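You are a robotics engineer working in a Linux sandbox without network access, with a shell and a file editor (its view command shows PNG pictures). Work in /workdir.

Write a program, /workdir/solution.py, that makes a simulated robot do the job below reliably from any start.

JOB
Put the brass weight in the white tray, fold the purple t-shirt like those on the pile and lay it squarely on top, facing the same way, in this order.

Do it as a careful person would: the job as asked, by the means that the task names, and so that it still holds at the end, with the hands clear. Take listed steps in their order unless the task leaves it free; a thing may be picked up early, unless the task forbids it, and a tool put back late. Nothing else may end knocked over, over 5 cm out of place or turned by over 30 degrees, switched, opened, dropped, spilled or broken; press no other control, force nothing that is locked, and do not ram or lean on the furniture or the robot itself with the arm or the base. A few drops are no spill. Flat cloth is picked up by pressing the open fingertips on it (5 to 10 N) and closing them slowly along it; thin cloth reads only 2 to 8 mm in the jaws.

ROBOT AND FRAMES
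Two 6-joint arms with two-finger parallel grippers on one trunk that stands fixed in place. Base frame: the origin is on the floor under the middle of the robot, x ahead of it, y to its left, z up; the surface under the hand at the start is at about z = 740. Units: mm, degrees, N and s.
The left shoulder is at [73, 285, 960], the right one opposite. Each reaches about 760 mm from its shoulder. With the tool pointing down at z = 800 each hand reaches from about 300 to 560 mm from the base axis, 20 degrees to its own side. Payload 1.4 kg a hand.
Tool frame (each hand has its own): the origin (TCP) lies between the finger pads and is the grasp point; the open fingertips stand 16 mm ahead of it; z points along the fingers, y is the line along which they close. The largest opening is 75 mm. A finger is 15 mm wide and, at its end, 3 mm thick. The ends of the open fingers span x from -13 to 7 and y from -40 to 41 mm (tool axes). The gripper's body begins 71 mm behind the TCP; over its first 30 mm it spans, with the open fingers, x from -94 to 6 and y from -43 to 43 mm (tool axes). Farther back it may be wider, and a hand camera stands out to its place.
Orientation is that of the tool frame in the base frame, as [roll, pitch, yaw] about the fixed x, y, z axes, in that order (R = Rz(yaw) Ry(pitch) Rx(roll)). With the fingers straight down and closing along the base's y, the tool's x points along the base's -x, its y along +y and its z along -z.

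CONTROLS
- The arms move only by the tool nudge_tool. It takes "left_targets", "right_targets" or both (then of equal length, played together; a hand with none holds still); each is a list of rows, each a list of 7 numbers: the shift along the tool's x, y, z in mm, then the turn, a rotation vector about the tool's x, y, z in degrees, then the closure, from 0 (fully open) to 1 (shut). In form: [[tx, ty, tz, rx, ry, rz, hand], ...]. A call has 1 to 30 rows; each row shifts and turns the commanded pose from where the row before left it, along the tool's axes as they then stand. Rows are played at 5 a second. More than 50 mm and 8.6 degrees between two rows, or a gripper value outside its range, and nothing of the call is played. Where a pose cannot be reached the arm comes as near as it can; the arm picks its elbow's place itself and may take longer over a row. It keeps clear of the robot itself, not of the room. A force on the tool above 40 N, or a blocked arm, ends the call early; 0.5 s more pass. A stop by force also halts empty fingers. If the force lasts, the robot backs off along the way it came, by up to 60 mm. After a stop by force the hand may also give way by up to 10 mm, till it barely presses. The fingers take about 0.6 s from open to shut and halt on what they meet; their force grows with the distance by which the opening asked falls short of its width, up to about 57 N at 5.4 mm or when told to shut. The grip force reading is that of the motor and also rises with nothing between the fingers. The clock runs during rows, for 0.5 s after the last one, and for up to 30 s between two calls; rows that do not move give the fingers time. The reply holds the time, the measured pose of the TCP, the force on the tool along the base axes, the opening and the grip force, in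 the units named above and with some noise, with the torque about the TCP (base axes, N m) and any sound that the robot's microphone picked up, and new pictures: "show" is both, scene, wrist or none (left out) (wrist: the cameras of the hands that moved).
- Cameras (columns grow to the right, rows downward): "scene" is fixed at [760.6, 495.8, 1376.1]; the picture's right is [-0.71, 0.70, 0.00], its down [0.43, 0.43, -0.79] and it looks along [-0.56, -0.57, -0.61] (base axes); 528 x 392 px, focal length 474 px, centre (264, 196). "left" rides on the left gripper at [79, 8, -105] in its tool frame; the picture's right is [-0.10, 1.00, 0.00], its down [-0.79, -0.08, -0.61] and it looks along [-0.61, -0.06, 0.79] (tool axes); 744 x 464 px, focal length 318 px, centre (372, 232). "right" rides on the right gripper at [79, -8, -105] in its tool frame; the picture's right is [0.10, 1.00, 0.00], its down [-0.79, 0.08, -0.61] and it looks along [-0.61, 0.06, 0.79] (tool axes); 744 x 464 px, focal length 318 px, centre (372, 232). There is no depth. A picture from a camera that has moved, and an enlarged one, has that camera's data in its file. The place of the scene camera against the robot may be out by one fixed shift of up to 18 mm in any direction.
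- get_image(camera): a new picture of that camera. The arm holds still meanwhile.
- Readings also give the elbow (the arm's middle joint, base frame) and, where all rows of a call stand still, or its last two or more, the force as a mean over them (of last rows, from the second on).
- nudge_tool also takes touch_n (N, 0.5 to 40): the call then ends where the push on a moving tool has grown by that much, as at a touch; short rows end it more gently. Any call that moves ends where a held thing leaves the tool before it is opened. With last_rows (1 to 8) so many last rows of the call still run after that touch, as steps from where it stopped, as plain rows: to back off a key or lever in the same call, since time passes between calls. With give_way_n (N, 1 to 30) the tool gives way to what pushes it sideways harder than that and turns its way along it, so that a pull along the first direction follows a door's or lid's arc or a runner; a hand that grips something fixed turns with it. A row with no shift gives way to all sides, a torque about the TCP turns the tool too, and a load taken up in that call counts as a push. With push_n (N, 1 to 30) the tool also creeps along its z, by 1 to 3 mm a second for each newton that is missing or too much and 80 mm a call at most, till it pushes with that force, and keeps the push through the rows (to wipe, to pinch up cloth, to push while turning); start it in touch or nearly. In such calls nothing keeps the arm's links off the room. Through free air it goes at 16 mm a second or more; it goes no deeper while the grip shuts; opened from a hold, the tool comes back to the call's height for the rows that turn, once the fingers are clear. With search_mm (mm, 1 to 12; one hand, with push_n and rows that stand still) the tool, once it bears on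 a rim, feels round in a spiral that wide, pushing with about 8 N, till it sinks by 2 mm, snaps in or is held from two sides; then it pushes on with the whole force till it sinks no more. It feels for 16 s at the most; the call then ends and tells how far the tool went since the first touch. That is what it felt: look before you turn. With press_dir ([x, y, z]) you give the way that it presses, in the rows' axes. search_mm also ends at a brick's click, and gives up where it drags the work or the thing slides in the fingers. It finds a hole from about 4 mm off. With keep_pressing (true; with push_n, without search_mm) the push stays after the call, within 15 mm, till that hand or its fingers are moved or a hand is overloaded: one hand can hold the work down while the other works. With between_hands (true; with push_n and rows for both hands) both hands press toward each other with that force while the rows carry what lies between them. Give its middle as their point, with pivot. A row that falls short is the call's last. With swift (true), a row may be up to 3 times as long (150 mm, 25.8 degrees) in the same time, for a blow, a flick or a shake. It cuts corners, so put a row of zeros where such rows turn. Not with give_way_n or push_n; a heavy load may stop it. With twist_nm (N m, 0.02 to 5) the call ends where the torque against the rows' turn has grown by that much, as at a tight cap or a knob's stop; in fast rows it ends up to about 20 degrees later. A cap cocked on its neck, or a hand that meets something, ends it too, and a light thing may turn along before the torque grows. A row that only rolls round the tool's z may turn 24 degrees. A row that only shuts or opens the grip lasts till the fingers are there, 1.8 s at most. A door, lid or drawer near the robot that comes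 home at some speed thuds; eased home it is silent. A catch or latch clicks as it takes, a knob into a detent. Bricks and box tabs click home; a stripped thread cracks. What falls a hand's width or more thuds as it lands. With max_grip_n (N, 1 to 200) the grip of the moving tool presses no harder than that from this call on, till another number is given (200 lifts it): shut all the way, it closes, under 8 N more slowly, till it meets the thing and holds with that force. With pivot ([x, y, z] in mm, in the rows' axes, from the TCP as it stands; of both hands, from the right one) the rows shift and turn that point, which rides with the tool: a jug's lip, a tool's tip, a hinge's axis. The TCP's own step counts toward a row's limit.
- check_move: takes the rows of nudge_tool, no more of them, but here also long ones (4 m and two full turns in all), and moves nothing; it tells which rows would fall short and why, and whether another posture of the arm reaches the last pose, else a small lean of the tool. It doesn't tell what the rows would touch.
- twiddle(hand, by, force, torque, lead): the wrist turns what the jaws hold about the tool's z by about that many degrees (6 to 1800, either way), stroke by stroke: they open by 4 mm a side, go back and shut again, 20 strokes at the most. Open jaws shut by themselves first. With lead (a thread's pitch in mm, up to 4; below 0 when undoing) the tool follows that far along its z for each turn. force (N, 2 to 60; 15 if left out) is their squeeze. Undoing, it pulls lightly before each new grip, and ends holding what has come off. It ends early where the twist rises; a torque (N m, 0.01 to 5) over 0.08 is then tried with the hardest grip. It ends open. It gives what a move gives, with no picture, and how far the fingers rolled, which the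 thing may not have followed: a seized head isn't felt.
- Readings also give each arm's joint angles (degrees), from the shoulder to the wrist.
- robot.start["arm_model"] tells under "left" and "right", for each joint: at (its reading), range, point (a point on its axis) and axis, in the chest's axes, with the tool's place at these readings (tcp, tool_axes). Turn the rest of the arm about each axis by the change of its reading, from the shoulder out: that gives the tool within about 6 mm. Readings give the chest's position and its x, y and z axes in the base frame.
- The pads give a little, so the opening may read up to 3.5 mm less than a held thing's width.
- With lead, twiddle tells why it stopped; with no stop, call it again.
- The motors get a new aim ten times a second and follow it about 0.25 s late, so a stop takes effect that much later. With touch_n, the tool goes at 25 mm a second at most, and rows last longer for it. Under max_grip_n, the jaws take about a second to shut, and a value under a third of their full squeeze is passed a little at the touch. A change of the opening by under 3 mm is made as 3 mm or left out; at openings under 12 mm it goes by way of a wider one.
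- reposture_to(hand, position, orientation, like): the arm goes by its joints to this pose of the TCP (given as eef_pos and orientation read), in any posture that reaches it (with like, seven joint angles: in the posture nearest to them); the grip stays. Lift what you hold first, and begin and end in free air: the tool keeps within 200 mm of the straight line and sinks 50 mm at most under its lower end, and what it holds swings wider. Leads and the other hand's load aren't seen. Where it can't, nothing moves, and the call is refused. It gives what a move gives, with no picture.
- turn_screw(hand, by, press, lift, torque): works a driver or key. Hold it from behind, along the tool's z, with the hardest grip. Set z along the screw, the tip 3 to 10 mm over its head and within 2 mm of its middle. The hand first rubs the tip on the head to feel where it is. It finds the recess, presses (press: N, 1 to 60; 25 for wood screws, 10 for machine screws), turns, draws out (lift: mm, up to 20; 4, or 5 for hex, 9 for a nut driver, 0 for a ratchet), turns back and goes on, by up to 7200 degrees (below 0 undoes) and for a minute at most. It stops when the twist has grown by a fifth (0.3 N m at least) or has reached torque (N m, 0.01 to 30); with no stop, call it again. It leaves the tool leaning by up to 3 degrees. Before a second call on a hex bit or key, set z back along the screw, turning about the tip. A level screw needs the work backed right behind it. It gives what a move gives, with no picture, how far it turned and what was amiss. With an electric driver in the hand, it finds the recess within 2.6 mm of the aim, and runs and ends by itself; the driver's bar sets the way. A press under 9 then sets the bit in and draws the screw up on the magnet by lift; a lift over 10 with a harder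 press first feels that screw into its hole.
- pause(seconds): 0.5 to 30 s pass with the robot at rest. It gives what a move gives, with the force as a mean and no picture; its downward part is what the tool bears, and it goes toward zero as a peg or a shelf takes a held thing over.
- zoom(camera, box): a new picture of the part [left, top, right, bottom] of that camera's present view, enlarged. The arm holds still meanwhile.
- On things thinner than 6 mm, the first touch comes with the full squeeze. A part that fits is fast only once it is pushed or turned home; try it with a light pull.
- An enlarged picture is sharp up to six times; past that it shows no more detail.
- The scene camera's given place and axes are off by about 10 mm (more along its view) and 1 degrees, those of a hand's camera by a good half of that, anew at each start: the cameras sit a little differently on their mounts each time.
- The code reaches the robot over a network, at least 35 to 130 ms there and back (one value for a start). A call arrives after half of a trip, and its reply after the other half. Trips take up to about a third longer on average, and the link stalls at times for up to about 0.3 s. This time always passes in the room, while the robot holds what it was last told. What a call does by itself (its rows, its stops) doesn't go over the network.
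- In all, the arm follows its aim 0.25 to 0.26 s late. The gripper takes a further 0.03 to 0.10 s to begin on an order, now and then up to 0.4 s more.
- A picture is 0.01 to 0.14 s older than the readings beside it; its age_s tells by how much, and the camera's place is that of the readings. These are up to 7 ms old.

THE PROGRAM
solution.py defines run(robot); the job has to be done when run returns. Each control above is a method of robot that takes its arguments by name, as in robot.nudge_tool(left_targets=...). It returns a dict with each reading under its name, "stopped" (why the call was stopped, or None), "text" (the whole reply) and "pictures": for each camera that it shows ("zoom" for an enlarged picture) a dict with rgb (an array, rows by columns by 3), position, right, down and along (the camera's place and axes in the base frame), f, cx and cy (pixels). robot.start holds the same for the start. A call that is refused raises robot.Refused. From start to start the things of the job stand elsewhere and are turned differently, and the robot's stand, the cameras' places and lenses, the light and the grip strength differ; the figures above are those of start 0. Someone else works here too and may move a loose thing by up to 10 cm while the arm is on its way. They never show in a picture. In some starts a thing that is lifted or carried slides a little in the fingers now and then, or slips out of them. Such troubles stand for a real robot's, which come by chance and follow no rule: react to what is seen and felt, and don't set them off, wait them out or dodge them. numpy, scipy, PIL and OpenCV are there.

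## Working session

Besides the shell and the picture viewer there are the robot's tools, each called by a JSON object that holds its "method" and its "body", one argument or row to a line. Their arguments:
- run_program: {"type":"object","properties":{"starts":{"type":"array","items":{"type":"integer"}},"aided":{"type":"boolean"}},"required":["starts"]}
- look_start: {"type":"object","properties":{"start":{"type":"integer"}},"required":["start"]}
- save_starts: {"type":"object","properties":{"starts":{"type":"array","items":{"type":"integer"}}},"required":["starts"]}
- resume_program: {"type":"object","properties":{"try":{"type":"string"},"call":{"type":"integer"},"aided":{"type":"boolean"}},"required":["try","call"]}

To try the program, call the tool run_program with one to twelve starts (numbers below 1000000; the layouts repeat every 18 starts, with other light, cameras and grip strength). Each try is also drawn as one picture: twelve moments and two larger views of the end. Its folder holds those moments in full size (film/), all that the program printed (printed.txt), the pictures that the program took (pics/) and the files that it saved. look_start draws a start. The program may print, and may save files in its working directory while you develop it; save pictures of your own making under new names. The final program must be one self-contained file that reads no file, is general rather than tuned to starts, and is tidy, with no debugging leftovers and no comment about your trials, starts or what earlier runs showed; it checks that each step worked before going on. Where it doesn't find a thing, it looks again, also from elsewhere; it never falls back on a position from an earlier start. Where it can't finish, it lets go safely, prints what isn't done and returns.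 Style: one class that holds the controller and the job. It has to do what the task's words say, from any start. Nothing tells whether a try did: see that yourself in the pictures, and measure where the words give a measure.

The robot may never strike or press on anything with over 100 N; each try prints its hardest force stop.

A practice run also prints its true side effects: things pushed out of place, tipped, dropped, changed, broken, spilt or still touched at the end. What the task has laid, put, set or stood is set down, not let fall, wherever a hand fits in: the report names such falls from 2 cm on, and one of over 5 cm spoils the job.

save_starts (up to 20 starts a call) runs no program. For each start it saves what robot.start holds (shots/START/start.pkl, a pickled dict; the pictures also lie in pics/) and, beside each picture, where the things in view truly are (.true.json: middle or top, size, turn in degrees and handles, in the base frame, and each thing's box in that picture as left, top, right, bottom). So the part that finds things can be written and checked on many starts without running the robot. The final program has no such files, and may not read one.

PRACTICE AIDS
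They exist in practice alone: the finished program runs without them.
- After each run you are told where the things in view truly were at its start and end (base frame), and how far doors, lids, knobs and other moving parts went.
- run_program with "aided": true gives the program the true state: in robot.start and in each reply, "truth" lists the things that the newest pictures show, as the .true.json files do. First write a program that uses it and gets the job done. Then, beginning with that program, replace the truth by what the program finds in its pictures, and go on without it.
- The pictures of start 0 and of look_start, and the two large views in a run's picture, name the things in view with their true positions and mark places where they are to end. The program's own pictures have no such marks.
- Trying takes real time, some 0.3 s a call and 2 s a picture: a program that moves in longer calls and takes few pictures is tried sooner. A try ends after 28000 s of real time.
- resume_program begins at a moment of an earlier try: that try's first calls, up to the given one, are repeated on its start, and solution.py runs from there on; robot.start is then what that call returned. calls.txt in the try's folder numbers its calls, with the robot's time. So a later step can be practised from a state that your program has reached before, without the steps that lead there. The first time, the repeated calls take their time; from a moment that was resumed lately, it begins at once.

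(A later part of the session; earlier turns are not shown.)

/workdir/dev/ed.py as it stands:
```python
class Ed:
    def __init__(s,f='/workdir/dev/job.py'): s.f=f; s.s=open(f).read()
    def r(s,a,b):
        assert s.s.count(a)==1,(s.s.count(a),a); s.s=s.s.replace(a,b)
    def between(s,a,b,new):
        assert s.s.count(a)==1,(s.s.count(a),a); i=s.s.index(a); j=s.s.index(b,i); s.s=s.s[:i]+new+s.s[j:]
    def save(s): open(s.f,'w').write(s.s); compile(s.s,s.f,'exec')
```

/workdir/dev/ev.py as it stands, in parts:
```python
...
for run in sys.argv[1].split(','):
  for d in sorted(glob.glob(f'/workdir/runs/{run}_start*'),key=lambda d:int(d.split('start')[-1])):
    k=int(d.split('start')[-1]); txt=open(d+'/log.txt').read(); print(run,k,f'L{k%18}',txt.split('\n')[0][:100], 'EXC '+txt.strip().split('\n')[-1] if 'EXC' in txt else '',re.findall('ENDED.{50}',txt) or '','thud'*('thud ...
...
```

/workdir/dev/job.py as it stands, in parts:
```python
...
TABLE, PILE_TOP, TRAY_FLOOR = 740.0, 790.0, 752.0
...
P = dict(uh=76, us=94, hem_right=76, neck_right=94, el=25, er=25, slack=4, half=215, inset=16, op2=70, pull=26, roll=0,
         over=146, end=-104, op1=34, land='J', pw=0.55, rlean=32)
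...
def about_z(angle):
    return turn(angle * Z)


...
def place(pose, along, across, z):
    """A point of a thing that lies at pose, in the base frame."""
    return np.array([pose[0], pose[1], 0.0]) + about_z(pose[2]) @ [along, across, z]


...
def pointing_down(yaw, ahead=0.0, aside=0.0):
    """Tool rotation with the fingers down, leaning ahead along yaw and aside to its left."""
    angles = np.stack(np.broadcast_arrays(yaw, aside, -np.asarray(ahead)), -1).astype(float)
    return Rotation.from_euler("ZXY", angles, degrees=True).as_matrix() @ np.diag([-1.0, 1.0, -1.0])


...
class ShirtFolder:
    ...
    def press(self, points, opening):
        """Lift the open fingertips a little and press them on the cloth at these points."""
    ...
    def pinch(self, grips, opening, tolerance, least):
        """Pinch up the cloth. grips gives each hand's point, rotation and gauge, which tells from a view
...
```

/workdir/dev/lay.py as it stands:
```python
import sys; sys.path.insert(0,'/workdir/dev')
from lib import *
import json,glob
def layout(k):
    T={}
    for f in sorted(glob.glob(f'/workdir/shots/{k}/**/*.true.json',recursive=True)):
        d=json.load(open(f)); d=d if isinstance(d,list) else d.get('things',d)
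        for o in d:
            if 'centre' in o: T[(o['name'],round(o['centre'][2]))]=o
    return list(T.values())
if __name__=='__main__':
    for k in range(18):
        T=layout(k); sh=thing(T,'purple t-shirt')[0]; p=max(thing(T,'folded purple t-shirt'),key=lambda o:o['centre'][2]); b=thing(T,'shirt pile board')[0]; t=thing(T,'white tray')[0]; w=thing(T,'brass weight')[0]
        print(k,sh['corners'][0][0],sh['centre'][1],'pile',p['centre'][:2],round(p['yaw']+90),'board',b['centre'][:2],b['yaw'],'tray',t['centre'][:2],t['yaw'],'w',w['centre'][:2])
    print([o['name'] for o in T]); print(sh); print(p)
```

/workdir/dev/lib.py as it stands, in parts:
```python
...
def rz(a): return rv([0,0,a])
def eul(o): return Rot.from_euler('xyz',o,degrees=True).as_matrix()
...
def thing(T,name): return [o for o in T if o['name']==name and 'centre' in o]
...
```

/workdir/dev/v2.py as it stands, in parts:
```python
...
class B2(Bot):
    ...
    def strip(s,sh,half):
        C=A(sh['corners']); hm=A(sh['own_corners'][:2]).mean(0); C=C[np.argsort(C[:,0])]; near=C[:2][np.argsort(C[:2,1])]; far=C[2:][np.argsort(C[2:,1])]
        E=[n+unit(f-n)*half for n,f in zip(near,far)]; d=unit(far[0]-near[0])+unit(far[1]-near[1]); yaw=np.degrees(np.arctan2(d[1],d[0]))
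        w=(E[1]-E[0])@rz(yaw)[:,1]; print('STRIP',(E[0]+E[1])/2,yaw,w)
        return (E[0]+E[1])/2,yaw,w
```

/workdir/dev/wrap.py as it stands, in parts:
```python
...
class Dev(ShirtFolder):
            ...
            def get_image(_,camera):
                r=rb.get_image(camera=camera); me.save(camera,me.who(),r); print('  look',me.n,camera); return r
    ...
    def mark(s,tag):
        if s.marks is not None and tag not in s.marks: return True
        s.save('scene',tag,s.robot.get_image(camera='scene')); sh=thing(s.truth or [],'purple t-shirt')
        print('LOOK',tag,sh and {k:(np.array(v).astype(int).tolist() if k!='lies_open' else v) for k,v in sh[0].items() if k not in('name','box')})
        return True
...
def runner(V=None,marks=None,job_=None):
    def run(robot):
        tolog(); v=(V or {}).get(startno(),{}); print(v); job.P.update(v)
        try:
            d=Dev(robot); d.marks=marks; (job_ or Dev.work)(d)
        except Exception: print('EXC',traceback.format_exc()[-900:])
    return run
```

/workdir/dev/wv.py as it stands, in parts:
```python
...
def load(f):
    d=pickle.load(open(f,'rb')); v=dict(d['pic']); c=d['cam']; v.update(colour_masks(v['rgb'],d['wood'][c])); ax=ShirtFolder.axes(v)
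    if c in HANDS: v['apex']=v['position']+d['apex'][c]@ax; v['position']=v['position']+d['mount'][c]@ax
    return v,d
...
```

View /workdir/dev/t.png

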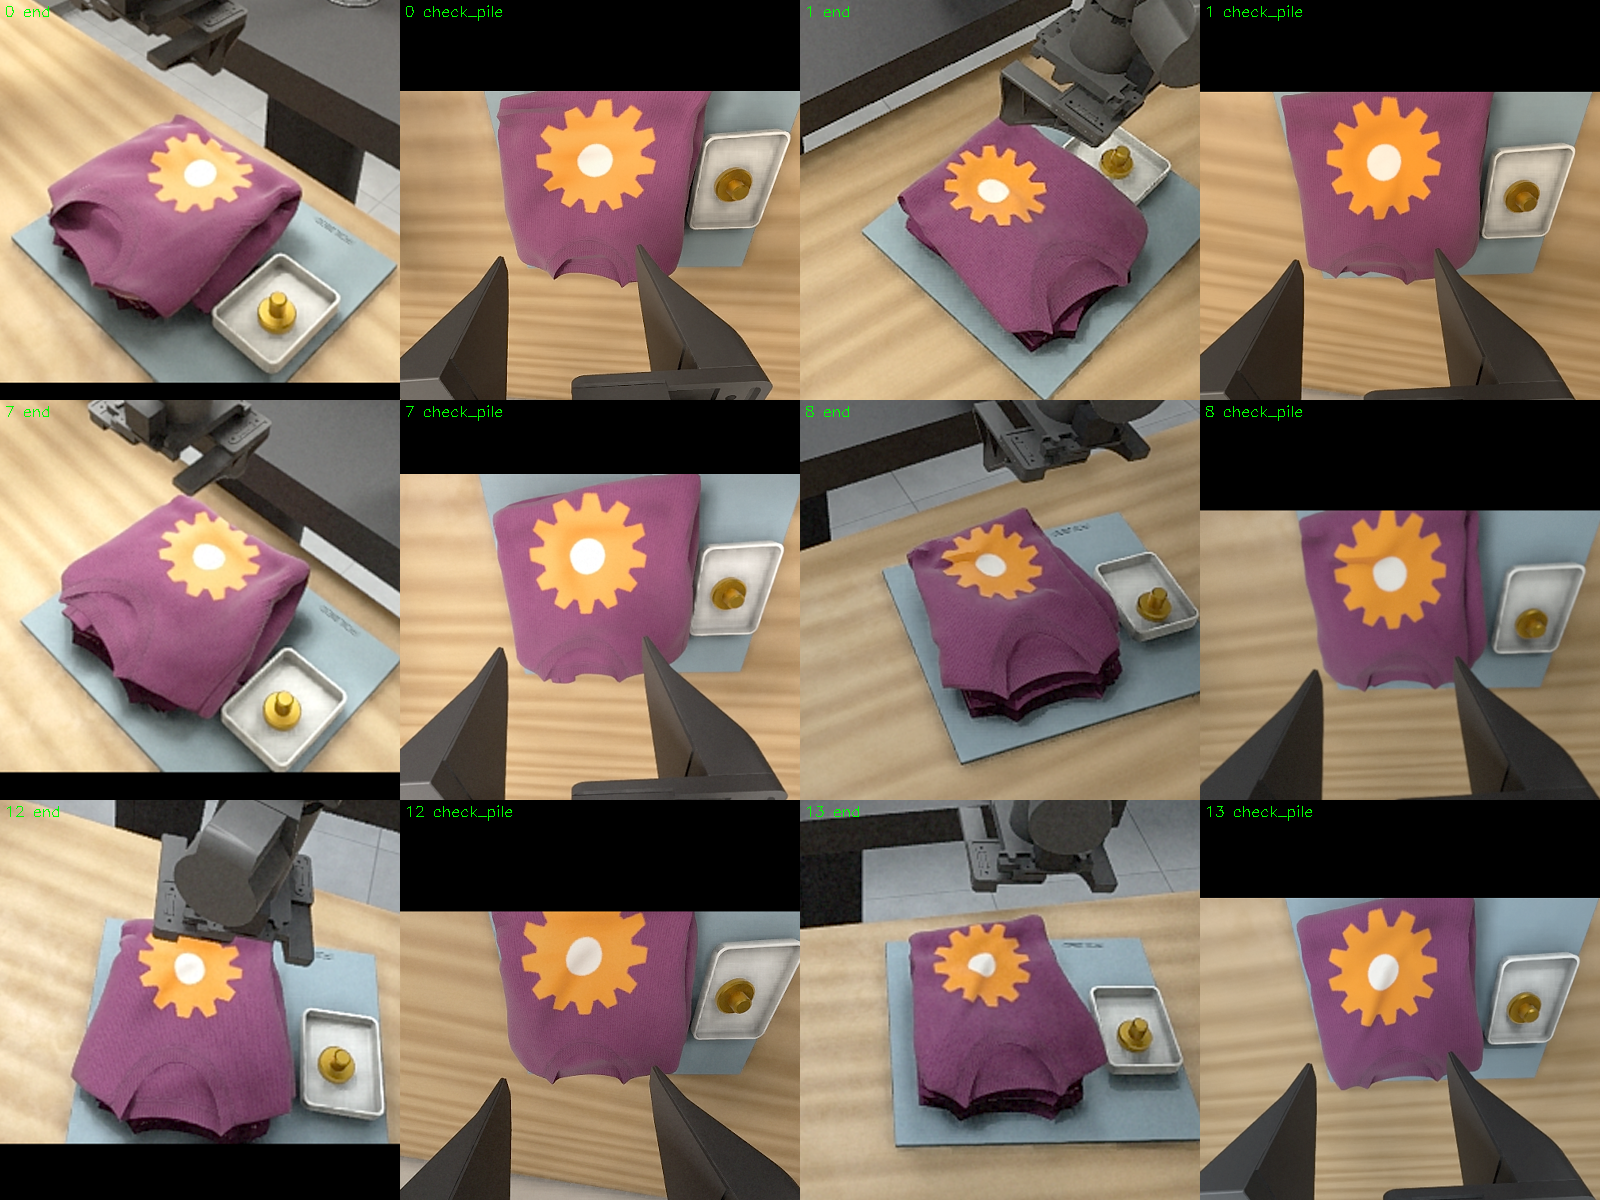

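View /workdir/start0/pics/000_scene.png

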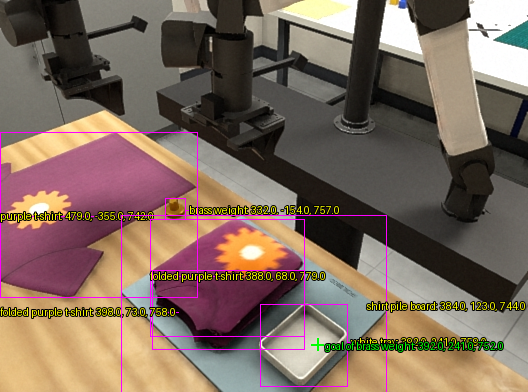

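```bash
cd /workdir; grep -n "pinch\|press\|lay_on\|LOOK" runs/017_start7/log.txt | tail -22 | cut -c1-330; cat dev/v2.py | sed -n 1,60p | grep -n "def \|gap" ; cat dev/lib.py | head -60; which gcc cc
```

```text
30:pinch        t=27 n=4 gap=91 | l [ 234 -178  794] d=[ 6 -3  9] tilt=9 F=[1 0 2] w=33.9 g=0
33:press        t=29 n=9 gap=81 | l [ 225 -177  751] d=[ 3 -2 20] tilt=5 F=[ 0 -2  7] w=33.9 g=0
36:pinch        t=32 n=6 gap=83 | l [ 225 -180  751] d=[ 3 -5 20] tilt=5 F=[0 0 6] w=3.0 g=50
41:pinch        t=38 n=3 gap=84 | r [ 579 -148  796] d=[ 1  1 11] tilt=17 F=[-2 -1  1] w=34.1 g=0
44:press        t=41 n=9 gap=80 | r [ 582 -150  748] d=[ 4  3 17] tilt=17 F=[-1  0  5] w=34.1 g=0
47:pinch        t=44 n=6 gap=80 | r [ 583 -149  748] d=[ 5  4 17] tilt=17 F=[-7 -2  4] w=2.7 g=50
55:LOOK strip {'centre': [494, -133, 747], 'corners': [[266, -53, 748], [276, -246, 751], [692, -209, 749], [678, -33, 757]], 'top_z': 766, 'own_corners': [[271, -120, 742], [268, -205, 742], [584, -72, 741], [626, -170, 749]], 'lies_open': 0.54, 'neck': [691, -128, 742]}
61:pinch        t=63 n=14 gap=(25, 'ha', 'ha') | l [496 -92 796] d=[ 4  0 11] tilt=31 F=[ 4 -2  1] w=69.9 g=0 | r [ 500 -203  790] d=[4 0 5] tilt=40 F=[0 0 1] w=69.9 g=0
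66:press        t=66 n=10 gap=(25, 'ha', 'ha') | l [478 -84 752] d=[10 -4 21] tilt=32 F=[ 2 -2  3] w=69.9 g=0 | r [ 488 -200  752] d=[ 4  3 21] tilt=42 F=[-3 -1  9] w=69.9 g=0
71:press        t=69 n=11 gap=37 | l [471 -80 751] d=[ 7 -6 20] tilt=32 F=[0 0 4] w=69.9 g=0 | r [ 487 -205  752] d=[ 4  5 21] tilt=42 F=[-1  0  7] w=70.1 g=0
76:press        t=72 n=11 gap=54 | r [ 494 -211  752] d=[ 3  4 21] tilt=42 F=[-2  0  8] w=70.1 g=0
79:pinch        t=92 n=12 gap=56 | l [474 -85 749] d=[ 10 -10  18] tilt=33 F=[-2  2  4] w=7.2 g=9 | r [ 501 -208  751] d=[10  7 20] tilt=44 F=[-3  0  7] w=6.4 g=20
80:lay_on_pile  t=95 n=11 gap=57 | l [ 485  -78 1020] d=[  0  -7 -16] tilt=42 F=[ 2 -3  0] w=7.2 g=8 | r [ 488 -217 1026] d=[ -1   4 -10] tilt=44 F=[-3  1 -4] w=6.2 g=19
81:lay_on_pile  t=98 n=11 gap=77 | l [ 494  228 1009] d=[  3 -10   4] tilt=33 F=[-2 -1  0] w=7.2 g=9 | r [ 497   91 1006] d=[-2  2  1] tilt=50 F=[-5 -2 -3] w=6.2 g=19
82:LOOK over {'centre': [500, 178, 918], 'corners': [[484, 75, 967], [541, 67, 833], [557, 258, 828], [441, 281, 845]], 'top_z': 1027, 'own_corners': [[489, 254, 826], [504, 133, 787], [482, 175, 876], [494, 195, 829]], 'lies_open': 0.12, 'neck': [525, 144, 814]}
83:lay_on_pile  t=101 n=15 gap=62 | l [246 218 819] d=[ 5 -7  3] tilt=33 F=[3 0 0] w=7.2 g=8 | r [255  88 821] d=[ 7 13  5] tilt=43 F=[3 3 1] w=6.2 g=19
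84:lay_on_pile  t=102 n=1 gap=62 | l [246 221 818] d=[ 6 -4  2] tilt=32 F=[2 1 1] w=30.2 g=0 | r [252  82 816] d=[4 7 0] tilt=42 F=[ 2  2 -1] w=30.3 g=0
85:lay_on_pile  t=104 n=3 gap=91 | l [219 266 901] d=[-1  1 -5] tilt=30 F=[ 0 -2 -1] w=30.2 g=0 | r [226  36 899] d=[-3  0 -7] tilt=41 F=[ 0  0 -3] w=30.3 g=0
87:LOOK end {'centre': [332, 168, 798], 'corners': [[229, 250, 810], [247, 57, 794], [431, 55, 801], [419, 277, 772]], 'top_z': 827, 'own_corners': [[410, 254, 777], [456, 104, 803], [370, 173, 795], [417, 194, 796]], 'lies_open': 0.32, 'neck': [443, 135, 799]}
3:def az(h,p): return np.degrees(np.arctan2(p[1]-BASE[h][1],p[0]-BASE[h][0]))
4:def margin(h,tip,R): return aik(h,tip-TIP*R[...,2],R)[1]
5:def fit(h,tip,R,need=8,least=None):
11:def spheres(h,tip,R):
19:def gap(L,Rr):
24:    def __init__(s,robot):
29:    def width(s,h): return s.last[h+'_gripper_width']
30:    def tip(s,h):
33:    def run(s,paths,tag,**kw):
36:        g=min(gap(a,b) for a,b in list(zip(full['left'],full['right']))[::-2])
41:        print(f'  [{tag}] rows {n} gap {g} margin {m} tilt {tl}')
43:    def go(s,goals,speed=200,turn=36,rest=0,tag='go',**kw):
59:    def stance(s,h,p,yaw,a0=0,b=0):
import numpy as np, os, time, pickle, cv2
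from scipy.spatial.transform import Rotation as Rot
H=('left','right')
DOWN=np.diag([-1.,1.,-1.])
def rv(v): return Rot.from_rotvec(np.asarray(v,float),degrees=True).as_matrix()
def logr(R): return Rot.from_matrix(R).as_rotvec(degrees=True)
def rz(a): return rv([0,0,a])
def eul(o): return Rot.from_euler('xyz',o,degrees=True).as_matrix()
def unit(v): v=np.asarray(v,float); return v/np.linalg.norm(v)
def startno(): return int(os.getcwd().split('start')[-1].split('_')[0])
def axrot(a,t):
    K=np.array([[0,-a[2],a[1]],[a[2],0,-a[0]],[-a[1],a[0],0]])
    return np.eye(3)+np.sin(t)*K+(1-np.cos(t))*K@K
J=[0,1,3,4,5,6]
class Kin:
    def __init__(s,m,chest=(0,0,960)):
        s.at=np.array(m['at'])[J]; s.rng=np.array(m['range'])[J]
        s.pt=np.array(m['point'])[J]+chest; s.ax=np.array([unit(a) for a in np.array(m['axis'])[J]])
        s.tcp=np.array(m['tcp'])+chest; s.R=Rot.from_matrix(np.array(m['tool_axes']).T).as_matrix()
    def fk(s,q,full=False):
        R=np.eye(3); t=np.zeros(3); P=[];A=[]
        for a,p,d in zip(s.ax,s.pt,np.radians(q-s.at)):
            P.append(R@p+t);A.append(R@a)
            Q=axrot(a,d); t=t+R@(p-Q@p); R=R@Q
        if full: return R@s.tcp+t,R@s.R,np.array(P),np.array(A)
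        return R@s.tcp+t,R@s.R
    def ik(s,p,R,q=None,n=40):
        q=s.at.copy() if q is None else np.array(q,float)
        for i in range(n):
            p0,R0,P,A=s.fk(q,True)
            e=np.r_[p-p0,200*np.radians(logr(R@R0.T))]
            if np.linalg.norm(e)<0.2: break
            Jm=np.vstack([np.cross(A,p0-P).T,200*A.T])
            d=np.degrees(np.linalg.solve(Jm.T@Jm+30*np.eye(6),Jm.T@e))
            d*=min(1,20/np.abs(d).max())
            q=np.clip(q+d,s.rng[:,0],s.rng[:,1])
        return q,np.linalg.norm(e)
class Bot:
    def __init__(s,robot):
        s.r=robot; s.last=robot.start
        am=robot.start.get('arm_model') or pickle.load(open('/workdir/shots/0/start.pkl','rb'))['arm_model']
        s.kin={h:Kin(am[h]) for h in H}
        s.cmd={h:s.pose(h) for h in H}
        s.grip={h:(1.0 if s.last[h+'_gripper_width']<15 else max(0,1-s.last[h+'_gripper_width']/75)) for h in H}
        s.log=[]; s.t0=time.time(); s.n=0
    def pose(s,h): return np.array(s.last[h+'_eef_pos'],float),eul(s.last[h+'_orientation'])
    def q(s,h): return np.array(s.last[h+'_joint angles'])[J]
    def say(s,tag,hs=H):
        r=s.last
        for h in hs:
            p,R=s.pose(h)
            print(f"{tag:10s} {h[0]} t={r['time']:.1f}/{time.time()-s.t0:.0f} p={p} dp={np.round(p-s.cmd[h][0],1)} dR={np.round(logr(R@s.cmd[h][1].T),1)} F={r.get(h+'_mean force',r[h+'_contact_force'])} w={r[h+'_gripper_width']} g={r[h+'_grip_force']} {r['stopped'] or ''}")
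        extra={k:v for k,v in r.items() if not k.startswith(('left_','right_','chest')) and k not in('text','time','pictures','truth','stopped','arm_model') and 'joints allow' not in k}
        if extra: print('      ',extra)
    def play(s,paths,tag='',**kw):
        """paths: hand -> list of (p,R,g) absolute"""
        n=len(next(iter(paths.values())))
        for a in range(0,n,30):
            args={}
            for h,path in paths.items():which: no gcc in (/usr/local/sbin:/usr/local/bin:/usr/sbin:/usr/bin:/sbin:/bin)
which: no cc in (/usr/local/sbin:/usr/local/bin:/usr/sbin:/usr/bin:/sbin:/bin)
```

```bash
cd /workdir; cat > dev/hang.py <<'E'
import sys,glob,re; sys.path.insert(0,'/workdir/dev')
from lay import *
np.set_printoptions(legacy='1.25')
A=np.array; S=lambda a:str(np.round(a).astype(int).tolist()).replace(' ','')
def ld(d,tag):
    f=sorted(glob.glob(f'{d}/s/*_scene_{tag}.pkl'))
    if not f: return None,None
    p=pickle.load(open(f[-1],'rb')); t=thing(p['truth'] or [],'purple t-shirt')
    return (t[0] if t else None),{h:A(p['state'][h+'_eef_pos'])+eul(p['state'][h+'_orientation'])[:,2]*12 for h in H}
if __name__=='__main__':
 for run in sys.argv[1].split(','):
  for d in sorted(glob.glob(f'/workdir/runs/{run}_start*'),key=lambda d:int(d.split('start')[-1])):
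    k=int(d.split('start')[-1]); s,_=ld(d,'strip'); o,t=ld(d,'over')
    if o is None or s is None: continue
    dd=t['left']-t['right']; R=rz(np.degrees(np.arctan2(-dd[0],dd[1]))); f=lambda p:(A(p)-(t['left']+t['right'])/2)@R
    c=f(o['own_corners']); so=A(s['own_corners'])
    print(run,k,'span',S(np.hypot(*dd[:2])),'dz',S(dd[2]),'hemL',S(c[0]),'hemR',S(c[1]),'mid',S(c[:2,1].mean()),'dz',S(c[0,2]-c[1,2]),'apart',S(np.linalg.norm(so[0]-so[1])),S(np.linalg.norm(c[0]-c[1])),'neck',S(f(o['neck'])),'sl',S(c[2:]))
E
python dev/hang.py 013,014,015,016,017
```

```text
013 13 span 149 dz -2 hemL [-3,48,-220] hemR [12,-43,-206] mid 3 dz -14 apart 34 93 neck [36,-19,-191] sl [[3,25,-149],[24,-21,-171]]
013 31 span 172 dz 0 hemL [-8,44,-208] hemR [0,-72,-199] mid -14 dz -9 apart 21 116 neck [35,20,-210] sl [[12,-30,-179],[13,8,-191]]
013 67 span 161 dz -2 hemL [1,27,-210] hemR [-2,-60,-203] mid -17 dz -7 apart 16 87 neck [30,-8,-194] sl [[-7,7,-148],[15,-15,-178]]
013 85 span 158 dz 1 hemL [-9,36,-210] hemR [10,-44,-200] mid -4 dz -10 apart 26 83 neck [19,-11,-193] sl [[0,-4,-155],[5,13,-182]]
013 103 span 146 dz -1 hemL [1,34,-216] hemR [14,-26,-191] mid 4 dz -25 apart 14 66 neck [37,-18,-191] sl [[8,23,-153],[29,-29,-169]]
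013 175 span 167 dz -9 hemL [-2,49,-223] hemR [8,-63,-204] mid -7 dz -19 apart 31 114 neck [31,14,-192] sl [[13,-33,-179],[17,-16,-165]]
015 13 span 119 dz 3 hemL [-28,12,-192] hemR [15,-22,-180] mid -5 dz -12 apart 59 57 neck [35,1,-191] sl [[-23,2,-145],[42,-46,-149]]
016 0 span 157 dz 0 hemL [6,63,-186] hemR [-5,-61,-198] mid 1 dz 12 apart 67 125 neck [23,4,-197] sl [[-12,9,-139],[12,-28,-156]]
016 1 span 171 dz 4 hemL [-2,55,-181] hemR [-3,-73,-190] mid -9 dz 9 apart 91 128 neck [42,4,-200] sl [[6,-16,-142],[8,1,-177]]
016 3 span 151 dz -7 hemL [0,23,-187] hemR [9,-42,-190] mid -10 dz 3 apart 56 65 neck [18,-39,-181] sl [[-1,-26,-125],[9,-7,-191]]
016 4 span 147 dz -1 hemL [8,58,-199] hemR [6,-50,-203] mid 4 dz 4 apart 68 108 neck [38,-8,-191] sl [[8,41,-142],[17,-28,-155]]
016 7 span 170 dz -5 hemL [-9,44,-191] hemR [-2,-83,-197] mid -19 dz 6 apart 105 128 neck [21,4,-200] sl [[-22,-25,-144],[7,0,-183]]
016 12 span 145 dz 2 hemL [6,37,-196] hemR [22,-53,-189] mid -8 dz -7 apart 53 92 neck [40,2,-200] sl [[7,-6,-166],[29,-24,-180]]
016 13 span 143 dz 8 hemL [10,38,-185] hemR [0,-38,-200] mid 0 dz 15 apart 48 78 neck [39,11,-190] sl [[-2,-4,-144],[28,-2,-171]]
017 0 span 155 dz -1 hemL [-10,76,-177] hemR [-14,-58,-207] mid 9 dz 30 apart 76 137 neck [28,5,-209] sl [[0,-43,-175],[-9,-7,-167]]
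017 1 span 137 dz 2 hemL [-8,57,-173] hemR [13,-21,-198] mid 18 dz 25 apart 92 85 neck [61,-22,-184] sl [[-8,-1,-135],[0,17,-180]]
017 3 span 119 dz -5 hemL [-11,-5,-169] hemR [8,15,-151] mid 5 dz -18 apart 43 33 neck [30,-29,-191] sl [[4,15,-129],[14,-59,-113]]
017 4 span 153 dz -5 hemL [-1,37,-185] hemR [5,-43,-198] mid -3 dz 13 apart 59 81 neck [53,-63,-192] sl [[8,13,-150],[10,30,-201]]
017 5 span 117 dz -40 hemL [11,86,-202] hemR [0,-12,-256] mid 37 dz 54 apart 96 112 neck [25,29,-209] sl [[10,101,-95],[39,-2,-161]]
017 7 span 137 dz 3 hemL [-4,94,-181] hemR [8,-27,-220] mid 34 dz 39 apart 85 128 neck [30,-16,-193] sl [[-13,16,-131],[0,35,-178]]
017 8 span 119 dz -1 hemL [-2,64,-202] hemR [4,-24,-190] mid 20 dz -12 apart 48 89 neck [26,-6,-199] sl [[1,33,-143],[25,-72,-134]]
017 12 span 131 dz 13 hemL [4,64,-193] hemR [16,-26,-198] mid 19 dz 5 apart 64 91 neck [41,-20,-197] sl [[6,3,-182],[18,-6,-170]]
017 13 span 97 dz 3 hemL [-18,36,-190] hemR [15,-19,-196] mid 8 dz 6 apart 91 65 neck [24,9,-195] sl [[-11,44,-152],[32,-9,-156]]
```

```bash
cd /workdir; grep -n "lay_on\|fold_sides\|press" runs/017_start5/log.txt | cut -c1-230 | tail -16; cat > /tmp/e.py <<'E'
import sys; sys.path.insert(0,'/workdir/dev')
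from ed import Ed
e=Ed()
e.r("P = dict(uh=76, us=94, hem_right=76, neck_right=94, el=25, er=25, slack=4, half=215, inset=16, op2=70, pull=26, roll=0,",
    "P = dict(uh=70, us=88, hem_right=72, neck_right=92, el=25, er=25, slack=4, half=215, inset=28, op2=70, pull=26, roll=0, depth=9, bias=0, creep=0,")
e.r("rlean=32)","rlean=37)")
e.r("""        self.readings = self.robot.nudge_tool(**targets, **options)
        self.aim = aim
        ended = self.readings["stopped"] or ("short" if "out of reach" in self.readings["text"] else None)
""","""        try:
            self.readings = self.robot.nudge_tool(**targets, **options)
            ended = self.readings["stopped"] or ("short" if "out of reach" in self.readings["text"] else None)
        except self.robot.Refused:
            self.readings = self.robot.pause(seconds=0.5)
            ended = "short"
        self.aim = aim
""")
e.r("""    def press(self, points, opening):""","""    def press(self, points, opening, depth=9):""")
e.r("(50, 32, 20, 11, 3, -3, -9)]","(50, 32, 20, 11, 3, -3, -9, -depth)]")
e.r("def pinch(self, grips, opening, tolerance, least):","def pinch(self, grips, opening, tolerance, least, depth=9, creep=np.zeros(3)):")
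e.r("self.press(unsure, opening)","self.press(unsure, opening, depth)")
e.r("""            # A slight bob""","""            if len(grips) > 1: self.mark('pressed')  #DEV
            # A slight bob""")
e.r("""(self.aim[hand][0] - 0.3 * (i % 2) * Z, None, width)""","""(self.aim[hand][0] - 0.3 * (i % 2) * Z + creep * (opening - max(width, 8)) / 2, None, width)""")
e.r("""            points = {hand: point for hand, point in points.items() if self.thickness""","""            if len(grips) > 1: self.mark('closed')  #DEV
            points = {hand: point for hand, point in points.items() if self.thickness""")
e.r("gap + P['half'] - 220","gap + P['half'] - 220 + P['bias'] * np.sign(outward[1])")
e.r("self.pinch(grips, P['op2'], 6, 4.6)","self.pinch(grips, P['op2'], 6, 4.6, P['depth'], P['creep'] * about_z(strip[2]) @ X)")
e.r("(place(self.pile, 290, 0, PILE_TOP + 190), pointing_down(self.pile[2], -10))]","(place(self.pile, 250, 0, PILE_TOP + 150), pointing_down(self.pile[2], -12))]")
e.save()
e=Ed('/workdir/dev/wrap.py')
e.r("        print('LOOK',tag","        if tag in('closed','over'): [s.save(h,tag+'W',s.robot.get_image(camera=h)) for h in HANDS]\n        print('LOOK',tag")
e.save()
E
python /tmp/e.py; cat > solution.py <<'E'
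import sys; sys.path.insert(0,'/workdir/dev')
from wrap import runner
a=dict(roll=20); b=dict(depth=20); c=dict(op2=46,depth=20,roll=20); d=dict(op2=46,depth=20,creep=1)
run=runner({1:a,7:a,8:a,12:b,13:b,17:b,1009:c,1015:c,1016:c,1002:d,1003:d,1007:d},marks=('strip','pressed','closed','over','end'))
E
python -c "print([k%18 for k in (1009,1015,1016,1002,1003,1007)])"
```

```text
47:press        t=48 n=12 gap=86 | r [581 -37 766] d=[17  8 35] tilt=42 F=[-3 -2  7] w=33.5 g=0
51:fold_sides   t=52 n=3 gap=86 | l [245 -57 851] d=[ 0  3 -9] tilt=49 F=[-1  0 -3] w=2.8 g=54 | r [563 -47 829] d=[ -1  -2 -12] tilt=37 F=[ 0  0 -2] w=1.6 g=54
52:fold_sides   t=55 n=10 gap=94 | l [ 340  -58 1073] d=[11  1 -1] tilt=60 F=[ 0  0 -1] w=2.5 g=54 | r [ 705  -33 1101] d=[ -7   5 -12] tilt=78 F=[-10  -2  -4] w=1.6 g=54
53:fold_sides   t=58 n=10 gap=111 | l [ 335 -230  892] d=[6 6 0] tilt=71 F=[-2  3  2] w=2.5 g=53 | r [ 708 -253  931] d=[-5  1  0] tilt=52 F=[-12   1  -2] w=1.6 g=54
54:fold_sides   t=61 n=12 gap=74 | l [335 -67 762] d=[ 6 -8  6] tilt=37 F=[ 2 -2  0] w=2.4 g=54 | r [711 -44 777] d=[-2 -6  3] tilt=53 F=[-8 -3  2] w=1.6 g=54
55:fold_sides   t=62 n=1 gap=74 | l [334 -65 761] d=[ 5 -6  5] tilt=37 F=[ 0 -1  0] w=30.4 g=0 | r [714 -41 782] d=[ 2 -3  8] tilt=54 F=[-7 -3  1] w=29.7 g=0
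56:fold_sides   t=63 n=2 gap=92 | l [332 -32 822] d=[ 3 -3 -4] tilt=36 F=[ 3 -3 -1] w=30.4 g=0 | r [708 -33 816] d=[ -5  -5 -28] tilt=53 F=[ 4  1 -2] w=29.7 g=0
69:press        t=74 n=10 gap=(19, 'ha', 'ha') | l [522 -90 749] d=[ 6 -5 18] tilt=37 F=[1 1 3] w=69.6 g=0 | r [ 515 -181  759] d=[ 9  5 28] tilt=42 F=[-2 -1  8] w=69.8 g=0
74:press        t=77 n=12 gap=42 | r [ 509 -204  756] d=[ 8  6 25] tilt=42 F=[-4  0  9] w=69.8 g=0
77:press        t=80 n=11 gap=52 | r [ 512 -211  756] d=[ 5  6 25] tilt=43 F=[-3  1  8] w=69.8 g=0
80:press        t=83 n=11 gap=57 | r [ 522 -215  756] d=[ 8  5 25] tilt=42 F=[-1  0  7] w=69.8 g=0
84:lay_on_pile  t=96 n=11 gap=60 | l [ 525  -86 1018] d=[  0  -7 -18] tilt=48 F=[ 2 -3 -2] w=6.8 g=12 | r [ 524 -221 1032] d=[-1  7 -4] tilt=45 F=[-3  3 -2] w=5.8 g=8
85:lay_on_pile  t=99 n=13 gap=97 | l [ 622  281 1000] d=[ -8 -19  -5] tilt=47 F=[-5 -3 -4] w=6.7 g=12 | r [ 615  165 1040] d=[-7 13 35] tilt=78 F=[-11  -3  -1] w=5.7 g=8
87:lay_on_pile  t=103 n=15 gap=71 | l [382 303 817] d=[  2 -11   1] tilt=38 F=[ 4 -1 -2] w=6.6 g=12 | r [375 179 821] d=[ 3 13  5] tilt=44 F=[ 6  8 -1] w=5.6 g=8
88:lay_on_pile  t=104 n=1 gap=71 | l [380 310 815] d=[ 0 -5 -1] tilt=37 F=[2 2 0] w=29.7 g=0 | r [374 174 818] d=[2 8 2] tilt=42 F=[4 5 0] w=29.6 g=0
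89:lay_on_pile  t=105 n=3 gap=101 | l [360 349 902] d=[ 0 -6 -4] tilt=37 F=[ 0 -1 -2] w=29.6 g=0 | r [350 131 902] d=[-1  5 -4] tilt=41 F=[2 2 0] w=29.6 g=0
[1, 7, 8, 12, 13, 17]
```

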